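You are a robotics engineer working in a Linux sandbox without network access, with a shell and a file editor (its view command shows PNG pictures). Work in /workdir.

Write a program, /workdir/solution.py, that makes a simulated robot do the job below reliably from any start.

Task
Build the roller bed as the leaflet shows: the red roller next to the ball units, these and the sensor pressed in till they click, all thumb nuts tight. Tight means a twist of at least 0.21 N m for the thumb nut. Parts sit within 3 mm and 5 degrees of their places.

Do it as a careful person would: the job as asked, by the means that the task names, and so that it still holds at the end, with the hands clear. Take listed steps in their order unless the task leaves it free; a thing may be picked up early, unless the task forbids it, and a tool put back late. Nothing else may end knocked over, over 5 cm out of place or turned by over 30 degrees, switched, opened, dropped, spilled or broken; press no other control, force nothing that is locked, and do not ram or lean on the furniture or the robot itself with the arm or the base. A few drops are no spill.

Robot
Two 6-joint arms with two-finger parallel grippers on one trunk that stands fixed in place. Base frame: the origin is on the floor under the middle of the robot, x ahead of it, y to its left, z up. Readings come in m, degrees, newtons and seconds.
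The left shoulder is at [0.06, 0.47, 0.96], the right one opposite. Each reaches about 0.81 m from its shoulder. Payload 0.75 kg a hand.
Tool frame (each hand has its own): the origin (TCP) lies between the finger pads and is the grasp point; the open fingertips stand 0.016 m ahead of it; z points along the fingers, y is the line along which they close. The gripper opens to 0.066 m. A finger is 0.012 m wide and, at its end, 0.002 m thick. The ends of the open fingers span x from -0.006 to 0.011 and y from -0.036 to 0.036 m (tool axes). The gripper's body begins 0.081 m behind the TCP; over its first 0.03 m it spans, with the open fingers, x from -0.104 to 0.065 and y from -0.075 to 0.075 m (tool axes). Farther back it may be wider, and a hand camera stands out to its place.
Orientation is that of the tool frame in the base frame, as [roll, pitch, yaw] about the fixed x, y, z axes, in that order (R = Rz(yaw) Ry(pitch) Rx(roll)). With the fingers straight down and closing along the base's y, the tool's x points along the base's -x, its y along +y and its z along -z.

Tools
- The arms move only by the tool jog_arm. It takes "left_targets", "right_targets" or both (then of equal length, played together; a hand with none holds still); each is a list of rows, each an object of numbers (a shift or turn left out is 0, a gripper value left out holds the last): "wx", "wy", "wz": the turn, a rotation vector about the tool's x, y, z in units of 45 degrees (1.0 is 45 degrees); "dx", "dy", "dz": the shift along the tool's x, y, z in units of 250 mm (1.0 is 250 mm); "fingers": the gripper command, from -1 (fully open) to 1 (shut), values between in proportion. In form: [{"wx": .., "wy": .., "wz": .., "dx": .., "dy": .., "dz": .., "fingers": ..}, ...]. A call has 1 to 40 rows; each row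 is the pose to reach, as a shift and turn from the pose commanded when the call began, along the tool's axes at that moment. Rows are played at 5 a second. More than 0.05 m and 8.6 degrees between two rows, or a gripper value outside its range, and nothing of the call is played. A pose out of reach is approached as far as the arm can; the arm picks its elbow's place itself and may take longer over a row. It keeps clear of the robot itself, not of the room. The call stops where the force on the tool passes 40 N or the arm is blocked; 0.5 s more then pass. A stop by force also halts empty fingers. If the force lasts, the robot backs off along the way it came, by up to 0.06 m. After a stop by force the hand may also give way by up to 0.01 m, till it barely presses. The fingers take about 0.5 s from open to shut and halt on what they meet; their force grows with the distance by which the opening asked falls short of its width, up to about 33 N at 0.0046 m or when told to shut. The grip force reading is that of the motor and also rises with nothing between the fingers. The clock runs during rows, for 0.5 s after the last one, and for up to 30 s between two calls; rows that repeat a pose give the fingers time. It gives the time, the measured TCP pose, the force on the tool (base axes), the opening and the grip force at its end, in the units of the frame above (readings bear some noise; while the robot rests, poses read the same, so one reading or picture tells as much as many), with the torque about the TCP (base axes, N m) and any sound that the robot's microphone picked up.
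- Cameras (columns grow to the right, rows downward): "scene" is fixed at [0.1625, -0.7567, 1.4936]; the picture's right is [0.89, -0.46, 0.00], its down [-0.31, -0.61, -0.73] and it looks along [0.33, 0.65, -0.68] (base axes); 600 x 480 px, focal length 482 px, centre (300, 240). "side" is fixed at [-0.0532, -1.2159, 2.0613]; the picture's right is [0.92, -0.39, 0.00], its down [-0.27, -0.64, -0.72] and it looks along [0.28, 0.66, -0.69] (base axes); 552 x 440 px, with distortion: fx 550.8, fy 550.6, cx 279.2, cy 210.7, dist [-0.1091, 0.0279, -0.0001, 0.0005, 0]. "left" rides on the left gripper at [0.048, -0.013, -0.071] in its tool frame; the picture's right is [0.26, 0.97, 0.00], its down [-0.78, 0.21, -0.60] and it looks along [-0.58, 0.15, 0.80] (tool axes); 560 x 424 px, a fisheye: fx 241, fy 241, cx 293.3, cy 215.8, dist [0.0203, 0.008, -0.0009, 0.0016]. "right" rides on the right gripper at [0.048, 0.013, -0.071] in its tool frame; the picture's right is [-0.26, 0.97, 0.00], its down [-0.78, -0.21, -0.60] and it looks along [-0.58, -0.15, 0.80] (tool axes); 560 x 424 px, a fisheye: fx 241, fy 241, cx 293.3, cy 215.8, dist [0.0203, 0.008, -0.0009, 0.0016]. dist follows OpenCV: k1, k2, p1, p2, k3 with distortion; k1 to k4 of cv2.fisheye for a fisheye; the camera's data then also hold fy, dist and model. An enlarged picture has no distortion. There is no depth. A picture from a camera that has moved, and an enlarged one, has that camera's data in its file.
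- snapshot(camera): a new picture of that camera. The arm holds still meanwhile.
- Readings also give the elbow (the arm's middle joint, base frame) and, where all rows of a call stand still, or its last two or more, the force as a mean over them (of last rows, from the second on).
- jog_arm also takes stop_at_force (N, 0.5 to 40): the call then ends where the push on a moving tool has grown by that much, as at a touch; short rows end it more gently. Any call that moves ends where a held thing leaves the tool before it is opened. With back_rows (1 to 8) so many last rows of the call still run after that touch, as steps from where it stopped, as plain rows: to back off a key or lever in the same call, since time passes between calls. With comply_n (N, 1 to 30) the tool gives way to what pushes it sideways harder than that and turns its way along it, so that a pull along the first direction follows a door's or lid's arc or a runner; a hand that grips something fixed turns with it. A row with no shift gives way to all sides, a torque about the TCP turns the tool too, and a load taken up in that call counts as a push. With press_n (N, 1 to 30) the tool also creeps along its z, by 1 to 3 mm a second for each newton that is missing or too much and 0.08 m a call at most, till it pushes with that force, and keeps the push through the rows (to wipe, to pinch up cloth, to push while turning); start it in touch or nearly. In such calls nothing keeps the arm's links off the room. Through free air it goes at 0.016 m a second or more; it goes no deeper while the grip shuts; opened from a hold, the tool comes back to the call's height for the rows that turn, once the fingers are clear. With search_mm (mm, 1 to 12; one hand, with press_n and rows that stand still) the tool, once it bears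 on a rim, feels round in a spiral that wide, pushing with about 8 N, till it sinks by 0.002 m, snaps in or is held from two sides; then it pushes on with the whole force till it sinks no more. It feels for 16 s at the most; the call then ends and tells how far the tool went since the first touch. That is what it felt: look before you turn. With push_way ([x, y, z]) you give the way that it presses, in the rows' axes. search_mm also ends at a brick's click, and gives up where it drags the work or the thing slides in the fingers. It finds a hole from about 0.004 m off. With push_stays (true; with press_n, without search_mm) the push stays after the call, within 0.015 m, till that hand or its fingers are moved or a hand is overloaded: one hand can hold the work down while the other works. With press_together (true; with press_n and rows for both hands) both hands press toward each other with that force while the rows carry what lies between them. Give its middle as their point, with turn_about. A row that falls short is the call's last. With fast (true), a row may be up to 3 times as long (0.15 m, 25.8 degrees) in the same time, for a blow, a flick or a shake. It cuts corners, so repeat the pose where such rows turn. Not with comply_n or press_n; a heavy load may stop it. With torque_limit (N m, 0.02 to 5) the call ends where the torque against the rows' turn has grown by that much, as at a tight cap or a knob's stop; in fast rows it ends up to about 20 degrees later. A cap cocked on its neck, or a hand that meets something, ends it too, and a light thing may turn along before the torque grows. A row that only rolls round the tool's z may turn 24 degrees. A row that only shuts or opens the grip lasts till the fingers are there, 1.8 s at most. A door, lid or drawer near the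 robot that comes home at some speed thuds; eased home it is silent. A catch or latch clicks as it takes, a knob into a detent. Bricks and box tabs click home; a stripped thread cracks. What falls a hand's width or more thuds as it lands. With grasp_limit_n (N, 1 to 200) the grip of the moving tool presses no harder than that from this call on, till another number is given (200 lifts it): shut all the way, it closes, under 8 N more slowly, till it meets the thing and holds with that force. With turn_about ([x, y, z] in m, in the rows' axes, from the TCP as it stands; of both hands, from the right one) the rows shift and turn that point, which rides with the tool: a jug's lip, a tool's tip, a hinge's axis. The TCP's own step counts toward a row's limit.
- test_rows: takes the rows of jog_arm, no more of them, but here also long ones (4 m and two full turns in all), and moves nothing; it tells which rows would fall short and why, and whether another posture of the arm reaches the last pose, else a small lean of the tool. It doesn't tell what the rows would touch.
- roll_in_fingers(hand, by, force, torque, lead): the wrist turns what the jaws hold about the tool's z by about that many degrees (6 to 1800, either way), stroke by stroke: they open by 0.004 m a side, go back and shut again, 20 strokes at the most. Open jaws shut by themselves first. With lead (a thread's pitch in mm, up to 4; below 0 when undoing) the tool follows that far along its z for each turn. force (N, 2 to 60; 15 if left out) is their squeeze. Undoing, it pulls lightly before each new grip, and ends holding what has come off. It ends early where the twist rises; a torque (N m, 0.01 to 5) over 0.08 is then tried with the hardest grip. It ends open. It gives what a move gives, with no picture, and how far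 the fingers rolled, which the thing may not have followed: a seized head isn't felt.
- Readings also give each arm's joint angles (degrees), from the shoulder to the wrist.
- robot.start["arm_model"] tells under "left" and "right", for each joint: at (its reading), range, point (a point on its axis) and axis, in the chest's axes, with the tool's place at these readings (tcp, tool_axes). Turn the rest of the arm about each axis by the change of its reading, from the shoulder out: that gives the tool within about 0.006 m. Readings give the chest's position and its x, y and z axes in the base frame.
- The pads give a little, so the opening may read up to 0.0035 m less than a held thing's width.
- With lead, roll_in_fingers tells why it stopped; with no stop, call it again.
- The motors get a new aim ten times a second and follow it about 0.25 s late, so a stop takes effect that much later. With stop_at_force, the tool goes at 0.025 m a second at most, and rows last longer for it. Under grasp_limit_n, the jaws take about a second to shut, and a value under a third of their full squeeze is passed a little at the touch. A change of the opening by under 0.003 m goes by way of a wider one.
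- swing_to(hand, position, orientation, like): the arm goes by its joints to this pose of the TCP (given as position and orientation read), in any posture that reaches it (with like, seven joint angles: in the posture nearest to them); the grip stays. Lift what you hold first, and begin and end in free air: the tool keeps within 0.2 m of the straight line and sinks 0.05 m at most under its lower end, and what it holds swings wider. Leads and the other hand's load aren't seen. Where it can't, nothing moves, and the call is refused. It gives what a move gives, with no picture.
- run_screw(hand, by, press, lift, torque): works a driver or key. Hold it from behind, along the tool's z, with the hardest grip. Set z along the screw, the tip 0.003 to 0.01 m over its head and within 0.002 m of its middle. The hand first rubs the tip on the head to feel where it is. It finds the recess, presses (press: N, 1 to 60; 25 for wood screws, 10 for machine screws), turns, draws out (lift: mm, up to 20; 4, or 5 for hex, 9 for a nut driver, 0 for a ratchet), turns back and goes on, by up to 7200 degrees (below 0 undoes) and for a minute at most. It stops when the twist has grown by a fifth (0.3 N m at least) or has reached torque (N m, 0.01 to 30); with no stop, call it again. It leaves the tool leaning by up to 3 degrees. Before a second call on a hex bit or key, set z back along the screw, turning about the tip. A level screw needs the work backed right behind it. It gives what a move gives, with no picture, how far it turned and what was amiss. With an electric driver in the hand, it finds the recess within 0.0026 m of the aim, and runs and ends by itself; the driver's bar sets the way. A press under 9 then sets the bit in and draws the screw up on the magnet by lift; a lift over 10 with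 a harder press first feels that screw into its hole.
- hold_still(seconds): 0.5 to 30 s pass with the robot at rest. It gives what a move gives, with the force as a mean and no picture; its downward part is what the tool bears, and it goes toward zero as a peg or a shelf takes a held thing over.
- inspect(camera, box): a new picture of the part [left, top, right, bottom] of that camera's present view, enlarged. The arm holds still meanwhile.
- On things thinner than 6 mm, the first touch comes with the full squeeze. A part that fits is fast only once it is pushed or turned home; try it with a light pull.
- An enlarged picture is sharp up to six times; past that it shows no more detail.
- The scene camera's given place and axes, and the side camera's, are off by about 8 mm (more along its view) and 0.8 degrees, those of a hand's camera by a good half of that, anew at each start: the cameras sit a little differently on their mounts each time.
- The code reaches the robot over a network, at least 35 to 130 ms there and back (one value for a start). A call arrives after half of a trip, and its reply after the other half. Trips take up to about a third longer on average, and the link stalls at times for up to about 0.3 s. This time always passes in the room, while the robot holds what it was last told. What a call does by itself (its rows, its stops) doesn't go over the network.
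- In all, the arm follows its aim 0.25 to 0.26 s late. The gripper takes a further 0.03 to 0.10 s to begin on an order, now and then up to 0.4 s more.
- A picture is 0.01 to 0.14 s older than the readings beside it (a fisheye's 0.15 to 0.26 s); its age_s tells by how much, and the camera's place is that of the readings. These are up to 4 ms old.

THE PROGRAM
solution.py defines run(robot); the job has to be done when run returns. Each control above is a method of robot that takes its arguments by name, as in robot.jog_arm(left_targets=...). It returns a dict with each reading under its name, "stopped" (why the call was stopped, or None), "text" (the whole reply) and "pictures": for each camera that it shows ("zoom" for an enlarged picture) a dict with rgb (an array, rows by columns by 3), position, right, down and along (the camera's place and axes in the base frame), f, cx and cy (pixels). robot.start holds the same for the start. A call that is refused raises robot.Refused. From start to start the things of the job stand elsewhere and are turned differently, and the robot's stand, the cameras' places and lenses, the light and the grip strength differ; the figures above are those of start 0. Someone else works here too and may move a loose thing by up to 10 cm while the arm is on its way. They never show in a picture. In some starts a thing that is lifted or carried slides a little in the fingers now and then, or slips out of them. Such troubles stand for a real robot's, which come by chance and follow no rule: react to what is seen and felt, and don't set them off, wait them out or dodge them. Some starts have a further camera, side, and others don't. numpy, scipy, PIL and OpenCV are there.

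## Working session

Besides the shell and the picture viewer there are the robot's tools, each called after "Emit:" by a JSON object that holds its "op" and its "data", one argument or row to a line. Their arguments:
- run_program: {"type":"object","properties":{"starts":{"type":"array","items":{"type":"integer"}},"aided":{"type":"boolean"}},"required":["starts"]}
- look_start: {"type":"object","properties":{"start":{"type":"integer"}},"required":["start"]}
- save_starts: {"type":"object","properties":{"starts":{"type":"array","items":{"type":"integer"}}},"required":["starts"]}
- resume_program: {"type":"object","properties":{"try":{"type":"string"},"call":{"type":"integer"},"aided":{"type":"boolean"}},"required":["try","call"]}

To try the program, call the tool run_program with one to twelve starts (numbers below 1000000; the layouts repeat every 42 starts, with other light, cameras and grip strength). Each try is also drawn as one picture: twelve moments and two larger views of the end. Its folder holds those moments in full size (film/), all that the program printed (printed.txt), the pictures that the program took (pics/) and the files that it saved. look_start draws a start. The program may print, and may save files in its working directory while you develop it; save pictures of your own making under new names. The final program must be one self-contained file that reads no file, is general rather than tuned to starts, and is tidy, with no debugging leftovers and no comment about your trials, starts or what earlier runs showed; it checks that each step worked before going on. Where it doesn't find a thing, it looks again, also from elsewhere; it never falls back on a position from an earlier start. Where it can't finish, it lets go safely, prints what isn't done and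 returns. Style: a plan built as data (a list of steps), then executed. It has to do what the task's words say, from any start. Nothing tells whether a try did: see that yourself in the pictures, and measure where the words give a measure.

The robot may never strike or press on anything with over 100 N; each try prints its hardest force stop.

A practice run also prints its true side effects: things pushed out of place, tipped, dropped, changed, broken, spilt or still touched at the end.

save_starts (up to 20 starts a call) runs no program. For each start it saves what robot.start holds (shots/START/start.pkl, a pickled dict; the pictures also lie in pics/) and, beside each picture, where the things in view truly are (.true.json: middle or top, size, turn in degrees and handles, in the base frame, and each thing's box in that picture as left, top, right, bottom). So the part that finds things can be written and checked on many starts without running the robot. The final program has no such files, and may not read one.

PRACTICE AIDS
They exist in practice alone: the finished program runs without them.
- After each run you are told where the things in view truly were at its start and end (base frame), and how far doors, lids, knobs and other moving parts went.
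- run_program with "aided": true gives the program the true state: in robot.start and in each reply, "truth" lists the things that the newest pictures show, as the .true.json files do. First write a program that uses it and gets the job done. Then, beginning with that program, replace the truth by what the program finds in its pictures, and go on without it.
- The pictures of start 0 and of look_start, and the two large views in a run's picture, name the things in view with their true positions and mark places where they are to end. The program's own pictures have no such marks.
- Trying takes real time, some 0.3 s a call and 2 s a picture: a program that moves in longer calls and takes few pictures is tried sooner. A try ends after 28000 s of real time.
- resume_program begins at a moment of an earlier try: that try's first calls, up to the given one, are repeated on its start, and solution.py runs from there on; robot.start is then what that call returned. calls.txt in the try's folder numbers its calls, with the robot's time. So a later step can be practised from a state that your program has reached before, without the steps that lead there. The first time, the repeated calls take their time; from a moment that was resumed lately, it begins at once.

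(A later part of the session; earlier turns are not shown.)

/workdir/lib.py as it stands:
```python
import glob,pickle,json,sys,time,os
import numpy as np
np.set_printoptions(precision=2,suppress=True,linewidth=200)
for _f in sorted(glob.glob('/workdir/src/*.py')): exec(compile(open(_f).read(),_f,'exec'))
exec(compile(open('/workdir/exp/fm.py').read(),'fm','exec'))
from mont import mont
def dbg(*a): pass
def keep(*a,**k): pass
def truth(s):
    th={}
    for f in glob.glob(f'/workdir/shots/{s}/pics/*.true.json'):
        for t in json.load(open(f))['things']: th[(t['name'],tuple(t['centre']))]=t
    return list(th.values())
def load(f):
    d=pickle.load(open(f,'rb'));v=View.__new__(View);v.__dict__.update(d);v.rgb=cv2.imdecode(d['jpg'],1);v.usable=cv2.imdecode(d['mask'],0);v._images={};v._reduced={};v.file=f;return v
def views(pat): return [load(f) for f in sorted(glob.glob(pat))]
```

View /workdir/tmp/a.png

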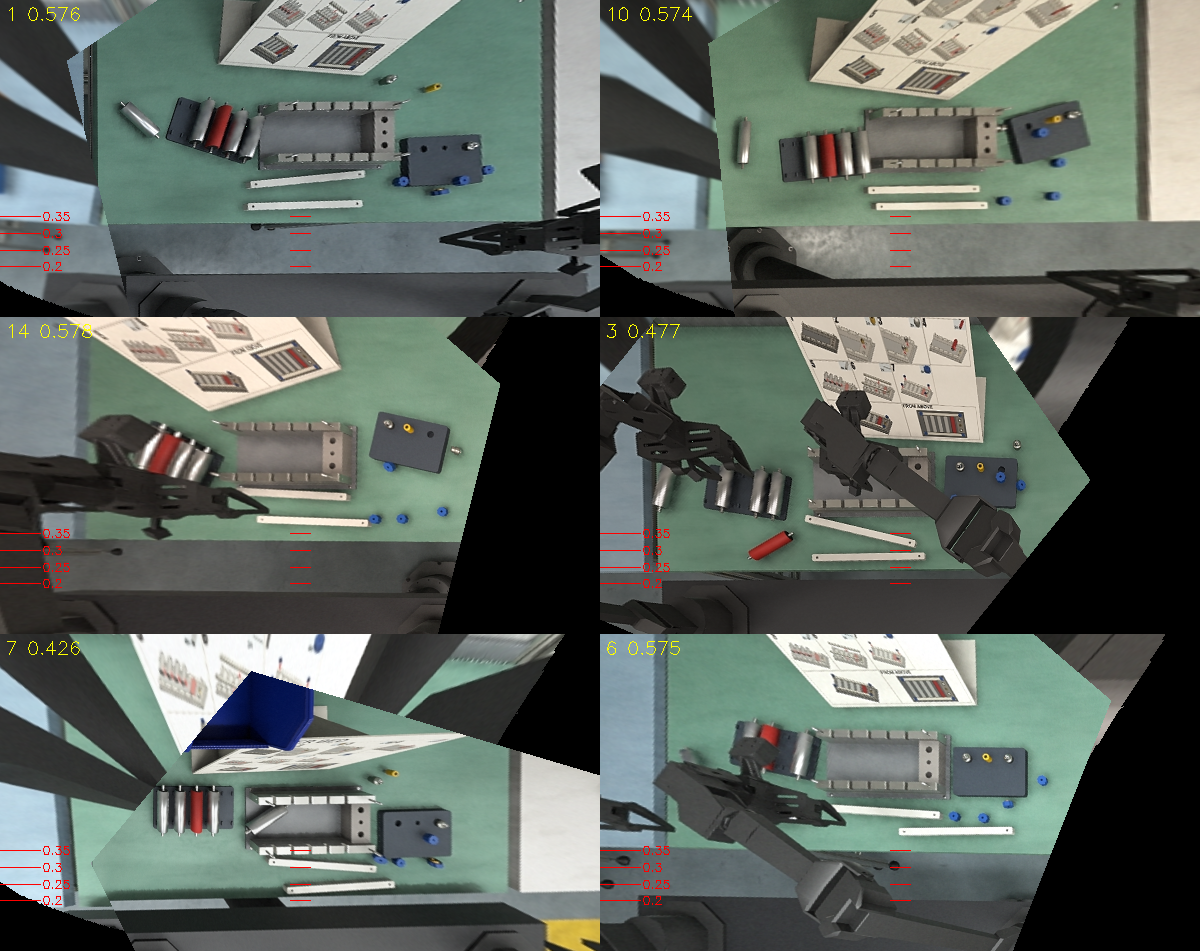

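```bash
cd /workdir && for f in c2 c3 c4 c5 c6 c7 m9 ds; do echo "--- $f"; cat exp/$f.py; done; cat tmp/ed.py
```

```text
--- c2
from lib import *
D=pickle.load(open('tmp/c1_0.pkl','rb'))+pickle.load(open('tmp/c1_1.pkl','rb'))
D.sort(key=lambda d:d['file']);cur=None;Ws={}
def marks(view,shape,T,others,reach=1):
    own,pixels,normals=visible_edges(view,shape,T,others)
    if not len(own): return own,np.zeros(0)
    across = view.steps_across(pixels, normals, np.arange(-reach - 1, reach + 2))
    peaks = across[:, 1:-1] * (across[:, 1:-1] >= np.maximum(across[:, 2:], across[:, :-2]))
    along = view.steps_across(pixels, normals[:, ::-1] * [1, -1], np.zeros(1))[:, 0]
    return own,np.clip((peaks.max(1) - 1.5 * along - 3) / 9, 0, 1)
for d in D:
    if cur is None or cur.file!=d['file']: cur=load(d['file'])
    K=globals()[d['kind']];T=d['T'];m=apply(T,K.middle);v=cur.at_scale(m,3.5)
    if d['run'] not in Ws: Ws[d['run']]=pickle.load(open('tmp/worlds_bak/%d.pkl'%(d['run']%42),'rb'))
    W=Ws[d['run']];others=[(globals()[k].shape,P) for k,P in W['things']+[('FRAME',W['frame'])] if k not in('LEAFLET',d['kind']) and norm(P[:3,3]-m)<0.3]
    own,mk=marks(v,K.shape,T,others);d['own'],d['mk']=own,mk;d['col']=likeness(v,K,T)
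    eye=apply(inv(T),v.position)
    if K is STEEL_ROLLER:
        a=heading(eye)+np.linspace(-65,65,11)*DEG;z=np.linspace(-55,55,56)
        P=np.stack([16*np.cos(a)[:,None]+0*z,16*np.sin(a)[:,None]+0*z,z+0*a[:,None]],-1)*MM
    else:
        u=np.linspace(-6.5,6.5,14);R=rot_between(UP,unit(eye));P=(np.stack([u[:,None]+0*u,u+0*u[:,None],0*u+0*u[:,None]],-1)@R.T+(0,0,23.5))*MM
    px=v.project(apply(T,P));d['patch']=sample(v.smooth(0.8),px);d['ok']=v.shows(px)
    h=int(K.radius*1.3*v.focal[0]/norm(m-v.position));c=v.project(m).astype(int);d['crop']=(c,h)
pickle.dump(D,open('tmp/c2.pkl','wb'))
--- c3
from lib import *
D=pickle.load(open('tmp/c2.pkl','rb'))
def report(kind,f,name,show=0):
    R=[d for d in D if d['kind']==kind and len(d['mk'])>40]
    for d in R: d['s']=f(d)
    P={};N={}
    for d in R:
        big=kind=='STEEL_ROLLER'
        if d['e']<0.009 and d['ang']<(8 if big else 25): k=(d['run'],d['which'],d['file']);P[k]=max(P.get(k,d),d,key=lambda x:x['s'])
        elif d['e']>(0.07 if big else 0.025) or big and d['ang']>15: k=(d['run'],d['guess'],d['file']);N[k]=max(N.get(k,d),d,key=lambda x:x['s'])
    B={}
    for k,d in P.items(): B[k[:2]]=max(B.get(k[:2],d),d,key=lambda x:x['s'])
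    p=sorted(B.values(),key=lambda d:d['s']);n=sorted(N.values(),key=lambda d:-d['s']);pa=np.sort([d['s'] for d in P.values()])
    print('%-12s'%name,'true(%d)'%len(p),np.array([d['s'] for d in p[:5]]),'med %.2f, per view 5/15%% %.2f %.2f'%(np.median([d['s'] for d in p]),*np.percentile(pa,[5,15])),'false(%d)'%len(n),np.array([d['s'] for d in n[:7]]))
    if show:
        ims=[]
        for d in p[:show]+n[:2*show]:
            v=load(d['file']);K=globals()[kind];v=v.at_scale(apply(d['T'],K.middle),3.5);(c,h)=d['crop'];s=100/h
            im=draw(v,[(K.shape,d['T'])],s);im=np.pad(im,((100,100),(100,100),(0,0)));c=(c*s).astype(int);im=np.ascontiguousarray(im[max(c[1],0):max(c[1],0)+200,max(c[0],0):max(c[0],0)+200]);cv2.putText(im,'%d %.2f'%(d['run'],d['s']),(2,12),0,.4,(255,255,0));ims.append(cv2.resize(im,(200,200)))
        mont(ims,'tmp/a.png',show)
def groups(d):
    own,mk=d['own']/MM,d['mk'];r=np.hypot(own[:,0],own[:,1]);z=own[:,2]
    g=[(abs(z)<58.5),(z>58.5)&(r>10),(z<-58.5)&(r>10),(z>61)&(r<10),(z<-61)&(r<10)]
    return [mk[x].mean() if x.sum()>3 else np.nan for x in g]
def rough(d):
    p=d['patch'];ok=d['ok'][:,2:]&d['ok'][:,:-2]
    return np.linalg.norm(p[:,2:]-p[:,:-2],axis=2)[ok] if ok.any() else np.array([99.])
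def shade(d):
    p=np.median(d['patch'][...,0],1);return p
if __name__=='__main__':
    K='STEEL_ROLLER';base=lambda d:d['mk'].mean()*d['col']
    report(K,base,'base')
    report(K,lambda d:np.nanmean(groups(d)[3:]+[0.3]),'axles')
    report(K,lambda d:np.exp(np.nanmean(np.log(np.array(groups(d))+.05))),'geo')
    report(K,lambda d:-np.mean(rough(d)),'rough mean')
    report(K,lambda d:-np.percentile(rough(d),95),'rough 95')
    report(K,lambda d:shade(d).std(),'shade')
    report(K,lambda d:np.median(np.abs(np.diff(shade(d)))),'shade med')
    report(K,lambda d:np.median(np.abs(np.diff(shade(d))))/np.mean(rough(d)),'ratio',6)
--- c4
__name__='x';exec(open('exp/c3.py').read())
K='BALL_UNIT';base=lambda d:d['mk'].mean()*d['col']
def tex(d):
    p=d['patch'][...,0];u=np.linspace(-1,1,14);m=np.hypot(u[:,None],u)<1
    gx,gy=np.gradient(p);S=np.array([[(gx*gx)[m].mean(),(gx*gy)[m].mean()],[(gx*gy)[m].mean(),(gy*gy)[m].mean()]])
    return np.sqrt(np.linalg.eigvalsh(S)[0]),p[m].std(),np.median(np.hypot(gx,gy)[m])
report(K,base,'base',8)
for i in range(3): report(K,lambda d:tex(d)[i],'tex%d'%i)
report(K,lambda d:base(d)*min(1,tex(d)[2]/20),'both')
report(K,lambda d:base(d)*min(1,tex(d)[0]/20),'both0')
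--- c5
__name__='x';exec(open('exp/c3.py').read())
cur=None
D=[d for d in D if d['kind']=='BALL_UNIT' and len(d['mk'])>40 and d['mk'].mean()>0.25]
for d in D:
    if cur is None or cur.file!=d['file']: cur=load(d['file'])
    K=BALL_UNIT;T=d['T'];m=apply(T,K.middle);v=cur.at_scale(m,1.5)
    u=np.linspace(-12,12,17);R=rot_between(UP,unit(v.position-m));P=m+(np.stack([u[:,None]+0*u,u+0*u[:,None],0*u+0*u[:,None]],-1)@R.T)*MM
    p=sample(v.smooth(0.8),v.project(P));gx,gy=np.gradient(p,axis=(0,1));k=np.hypot(u[:,None],u)<11
    d['g']=np.sqrt((gx**2+gy**2).sum(2))[k]
    b=lambda a:cv2.blur(a.sum(2),(3,3));xx,xy,yy=b(gx*gx),b(gx*gy),b(gy*gy);d['l']=np.sqrt(np.maximum((xx+yy)/2-np.hypot((xx-yy)/2,xy),0))[k]
K='BALL_UNIT';base=lambda d:d['mk'].mean()*d['col']
for q in (15,30,50): 
    report(K,lambda d:np.percentile(d['g'],q),'g%d'%q);report(K,lambda d:np.percentile(d['l'],q),'l%d'%q)
pickle.dump(D,open('tmp/c5.pkl','wb'))
report(K,lambda d:base(d)*min(1,np.percentile(d['l'],30)/6),'both',8)
--- c6
exec(open('exp/sv.py').read());__name__='x';exec(open('exp/m9.py').read())
from scipy import ndimage
def layer(ch,vs):
    out=np.zeros(ch.seen.shape,np.float32);best=np.zeros(out.shape)
    for view in vs:
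        pixels, sights = view.project(ch.points), unit(view.position - ch.points)
        steep = view.shows(pixels) * sights[..., 2]
        better, best = steep > np.maximum(best, 0.55), np.maximum(best, steep)
        gx,gy=np.gradient(sample(view.smooth(1.2),pixels),axis=(0,1));b=lambda a:cv2.blur(a.sum(2),(3,3));xx,xy,yy=b(gx*gx),b(gx*gy),b(gy*gy)
        out[better]=np.sqrt(np.maximum((xx+yy)/2-np.hypot((xx-yy)/2,xy),0))[better]
    return out
R=[]
for d in DS:
    c,vs=cell(d);W=pickle.load(open('tmp/worlds_bak/%d.pkl'%(num(d)%42),'rb'))
    ch=Chart(vs,c.frame,c.leaflet);R.append((num(d),ch.__dict__,layer(ch,vs),[apply(T,BALL_UNIT.middle) for k,T in W['things'] if k=='BALL_UNIT']))
for s,lo,hi in((170,0,80),(170,142,181),(170,317,356),(175,0,80),(177,0,80),(180,118,120),(178,0,80),(182,0,80)):
    d='runs/018_start%d'%s;c,vs=cell2(d,lo,hi);ch=Chart(vs,c.frame,c.leaflet)
    W=pickle.load(open('tmp/worlds_bak/%d.pkl'%(s%42),'rb'));tr=[apply(c.frame@inv(W['frame'])@T,BALL_UNIT.middle) for k,T in W['things'] if k=='BALL_UNIT']
    if lo==142: tr=[apply(c.frame,(.137,.033,.04))]
    if lo==317: tr=[apply(c.frame,(.14,.036,.04))]
    if lo==118: tr=[np.array([.584,-.235,.756])]
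    R.append(((s,lo),ch.__dict__,layer(ch,vs),tr))
pickle.dump(R,open('tmp/c6.pkl','wb'))
--- c7
from lib import *
from scipy import ndimage
R=pickle.load(open('tmp/c6.pkl','rb'));u=np.arange(-5,6);disc=np.hypot(u[:,None],u)<5.6
ims=[]
for n,ch,l,tr in R:
    line=[]
    for f in (lambda:ndimage.percentile_filter(l,30,footprint=disc),lambda:10*cv2.filter2D(np.clip(l/10,0,1)*(ch['tints']<=GREEN),-1,disc/disc.sum()),lambda:1/cv2.filter2D(1/(l*(ch['tints']<=GREEN)+1),-1,disc/disc.sum())):
        m=f().astype(np.float32);pk=np.argwhere(ch['seen']&(m>=cv2.dilate(m,np.ones((11,11))))&(m>1));pk=sorted(map(tuple,pk),key=lambda a:-m[a])
        e=np.array([[norm(np.cross(ch['points'][a]-t,ch['sights'][a])) for t in tr] for a in pk[:60]])
        line.append(' '.join('%.1f(%.0f)'%(m[pk[e[:,j].argmin()]],e[:,j].min()*1000) for j in range(len(tr)))+' / '+' '.join('%.1f'%m[pk[i]] for i in np.flatnonzero(e.min(1)>0.02)[:2]))
    print(n,' | '.join('%-28s'%x for x in line))
    if n in((170,142),(170,317),(178,0)): ims.append(np.vstack([cv2.cvtColor(np.uint8(np.clip(a,0,255)).T[::-1,::-1].copy(),cv2.COLOR_GRAY2RGB) for a in (ch['light']*110,m*20)]))
mont(ims,'tmp/a.png',3)
--- m9
exec(open('exp/ds.py').read());import lib
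def cell(d):
    c=Lookout.__new__(Lookout);c.held={};vs=views(d+'/v/*tile*');c.calibration=type('C',(),dict(frame=vs[0].frame));v=views(d+'/v/*leaf*')[0];g=v.frame[:3,3]+(0.17,0,0)
    f=max((fit_edges([v],LEAFLET.shape,T,[.02,.02,.003,.01,.01,.1],(8,6,4,3,2)) for T in search_edges(v,LEAFLET.shape,[pose(g,rot_z(a*DEG)) for a in range(-28,29,4)],grid(0.1,0.2,0.008))[:3]),key=lambda f:f.score)
    assert f.score>.7;c.leaflet=Thing(LEAFLET,f.pose);c.things=[c.leaflet];return c,vs
if __name__=='__main__':
  R={}
  for d in DS[int(sys.argv[1])::2]:
    c,vs=cell(d);tr=from_truth(all_truth(vs));t0=time.time()
    def note(_,kind,fit,taken):
        e=min([norm(t.middle-apply(fit.pose,kind.middle)) for t in tr if t.kind is kind]+[1])
        if not taken: R.setdefault((kind.name,e<0.018),[]).append((round(fit.score,2),round(float(fit.mark),2),num(d),round(e*1000)))
    lib.dbg=note;c.take_stock(vs)
    miss=[(t.kind.name,np.round(t.middle,3)) for t in tr if min([norm(t.middle-u.middle) for u in c.things if u.kind is t.kind]+[1])>0.018]
    print(num(d),'%.0fs'%(time.time()-t0),len(c.things),miss)
  pickle.dump(R,open('tmp/R%s.pkl'%sys.argv[1],'wb'))
--- ds
from lib import *
exec(open('/workdir/exp/x0.py').read())
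DS=[d for d in sorted(glob.glob('/workdir/runs/01[34]_start*'))]
def num(d): return int(d.split('start')[-1])
def all_truth(vs):
    th={}
    for v in vs:
        for t in v.truth: th[(t['name'],tuple(np.round(t['centre'],2)))]=t
    return list(th.values())
import re
def sub(f,a,b,n=1):
    s=open(f).read();assert s.count(a)>=1,(f,a);assert n!=1 or s.count(a)==1,(f,a,s.count(a));open(f,'w').write(s.replace(a,b))
```

```bash
cd /workdir && cat exp/h1.py; cat exp/chk.py; cat exp/ins.py; cat lg rng; grep -h "wider" runs/01[5-8]_start*/log.txt | cut -c1-110 | head -50
```

```text
"""chains of in-hand looks of small things"""
from lib import *
import re
KK={'sensor':SENSOR,'ball unit':BALL_UNIT,'thumb nut':NUT,'red roller':RED_ROLLER,'steel roller':STEEL_ROLLER}
def chains(run,kinds):
  for d in sorted(glob.glob(f'runs/{run}_start*')):
    files={pickle.load(open(f,'rb'))['call']:f for f in sorted(glob.glob(d+'/v/*close*'))}
    cur=None;held=False
    for l in open(d+'/log.txt'):
        call=int(l[1:].split()[0]) if l[0]=='[' and l[1].isdigit() else None
        m=re.search(r'\] leg (.*?) (left|right) (-?\d+)',l)
        if m: cur=dict(name=d.split('start')[1]+':%d'%call,kind=KK[m[1]],slant=m[3],looks=[]);held=False
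        if '] shut' in l and cur: held=True
        m=re.search(r'\] close \w+ .*? ([\d.]+) n \d+ \[(.*)\]',l)
        if m and cur and not held: cur['pre']=(files[call],np.array(m[2].split(),float))
        if m and held: cur['looks'].append([files[call],np.array(m[2].split(),float),float(m[1]),None])
        m=re.search(r'\] hover .* t(\d+)',l)
        if m and held and cur['looks']: cur['looks'][-1][3]=int(m[1])
        if held and re.search(r'\] (down|set down|TROUBLE)',l):
            if cur['kind'] in kinds and cur['looks']: yield cur
            cur=None;held=False
def tw(A,B): return twist_between(A,B)*np.repeat([1000,1/DEG],3)
if __name__=='__main__':
  for c in chains('018',SMALL):
    k=c['kind'];out=[];rel=None
    for f,t,sc,tilt in c['looks']:
        v=load(f);old=v.items[0][1]
        if rel is None:
            b=nudged(old,-t/np.repeat([1000,1/DEG],3))
            if abs(b[2,2])<0.14: b=turned_about(b,apply(b,k.middle),rot_between(b[:3,2],level(b[:3,2])))
        else: b=v.pose@rel
        ph=(0,15,30) if k is NUT else (0,)
        tight=match(v,k,[b@pose(turn=rot_z(p*DEG)) for p in ph],3*MM,spread_of(2,2,float(sys.argv[1]),12 if k is NUT and abs(b[2,2])>.9 else float(sys.argv[1])),(),2)
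        rel=inv(v.pose)@tight.pose
        ang=lambda A,B:np.arccos(min(1,A[:3,2]@B[:3,2]))/DEG
        out.append('%.2f>%.2f d%.1f a%.0f/%.0f%s'%(sc,tight.score,norm(apply(b,k.middle)-apply(tight.pose,k.middle))/MM,ang(b,tight.pose),ang(old,tight.pose),'' if tilt is None else '=t%d'%tilt))
    print(c['name'],k.name[:4],c['slant'],' | '.join(out))
"""compare the first survey's stock in a log with the true start"""
from lib import *
import re
N={'steel roller':'steel roller','brake roller':'red roller','guide rail':'guide rail','ball unit':'ball unit','pallet sensor':'sensor','thumb nut':'thumb nut','roller rest':'roller rest','nut board':'board'}
for d in sorted(glob.glob('runs/%s_start*'%sys.argv[1])):
    s=int(d.split('start')[1]);got=[]
    for l in open(d+'/log.txt'):
        if 'STEP press' in l: break
        m=re.match(r'\[.*?\] stock ([a-z ]+) ([\d.]+) \[(.*)\]',l)
        if m: got.append((m[1],float(m[2]),np.array(m[3].split(),float)))
    tr=[(N[t['name']],np.array(t['centre'])*1000) for t in truth(s%42) if t['name'] in N]
    print(s,len(got),'missed',[(k,p) for k,p in tr if not any(k==n and norm(p-q)<22 for n,_,q in got)],'false',[(n,r,q) for n,r,q in got if not any(k==n and norm(p-q)<22 for k,p in tr)],'low',[(n,r) for n,r,q in got if r<0.9])
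"""insertion statistics"""
import re,sys,glob,collections
S=collections.defaultdict(list)
for run in sys.argv[1:]:
  for d in sorted(glob.glob(f'runs/{run}_start*')):
    cur=None
    for l in open(d+'/log.txt'):
        m=re.search(r'\] leg (.*?) (left|right) (-?\d+)',l)
        if m: cur=[d.split('start')[1]+':'+l[1:].split()[0],m[2][0]+m[3]];S[m[1].split()[-1]].append(cur)
        if 'STEP put on' in l: cur=[d.split('start')[1]+':'+l[1:].split()[0]];S['rail'].append(cur)
        m=re.search(r'\] (lowered|pushed) (.*)',l)
        if m:
            v=[[float(x) for x in g.split()] for g in re.findall(r'\[(.*?)\]',m[2])];v=v[:len(v)//2]
            cur.append(m[1][0]+'/'.join('%.0f'%-x[2] for x in v))
        if 'snap' in l: cur.append('snap')
        if 'TROUBLE' in l and cur: cur.append('T');cur=[]
for k,v in S.items():
    v=[c for c in v if any(re.match(r'l-?\d',x) for x in c[2-(k=='rail'):])]
    n=2 if k=='rail' else 1
    easy=[c for c in v if sum(bool(re.match(r'[lp]-?\d',x)) for x in c[2-(k=='rail'):])<=n and 'T' not in c]
    print(k,len(easy),'of',len(v),'at once',[c[1] for c in easy] if k!='rail' else '')
    for c in v:
        if c not in easy: print('   ',*c)
#!/bin/sh
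# lg run start [grep -v pattern]
grep -v -E "${3:-NOTHING}" /workdir/runs/$1_start$2/log.txt | sed -E 's/ +/ /g; s/\[ /[/g; s/ \]/]/g; s/\. / /g; s/\.\]/]/g'
#!/bin/sh
# rng run start from to [exclude]
/workdir/lg $1 $2 "$5" | awk -v a=$3 -v b=$4 '{n=substr($1,2)+0} n>=a && n<=b' | cut -c1-${W:-150}
[261 483 59] wider 0.46 [ 0.33 -0.13  0.22  0.02  0.25  0.08]
[266 488 59] wider 0.50 [-0.13 -0.14 -0.66  0.02  0.12  0.54]
[328 602 65] wider 0.49 [-1.6   0.03 -0.21 -0.01 -5.39 -1.45]
[1071 1987 103] wider 0.31 [ 17.63   9.31   4.99  22.71 -33.26  -6.35]
[243 450 63] wider 0.57 [ 0.77  0.33  0.11 -0.02 -0.37  0.15]
[128 267 51] wider 0.56 [-1.46 -0.61 -1.8  -0.12  2.39 -1.59]
[414 765 128] wider 0.54 [ 0.07  0.03 -0.44  0.   -0.64  0.  ]
[449 837 139] wider 0.55 [-0.95 -0.32  1.54  0.    1.26 -0.49]
[454 841 139] wider 0.55 [-0.46  0.17  0.14 -0.   -0.28  0.36]
[647 1159 154] wider 0.54 [ 0.06 -3.16  0.17 -0.46  0.56 -0.85]
[257 655 251] wider 0.35 [ -5.85   9.96 -10.41  -4.31 -16.81  -6.2 ]
[339 642 80] wider 0.53 [-0.21  0.09  0.26  0.    0.03  0.09]
[431 822 95] wider 0.57 [-2.6  -0.64  1.92  0.02  0.76  0.53]
[466 877 98] wider 0.68 [-0.87  0.67  2.69  0.22  2.17  0.88]
[1184 2597 586] wider 0.50 [ 0.27 -0.27  1.26  0.34 -1.1  -0.99]
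[163 323 49] wider 0.81 [  0.12   0.28 -10.37   6.84   6.82   0.34]
[200 390 54] wider 0.55 [ 0.1  -0.07 -0.52  0.   -0.52  0.15]
[247 475 64] wider 0.47 [ 3.21  0.07  0.06  0.   -0.17  0.02]
[260 494 64] wider 0.54 [-6.88 -0.04  0.39 -0.18  6.42  1.72]
```

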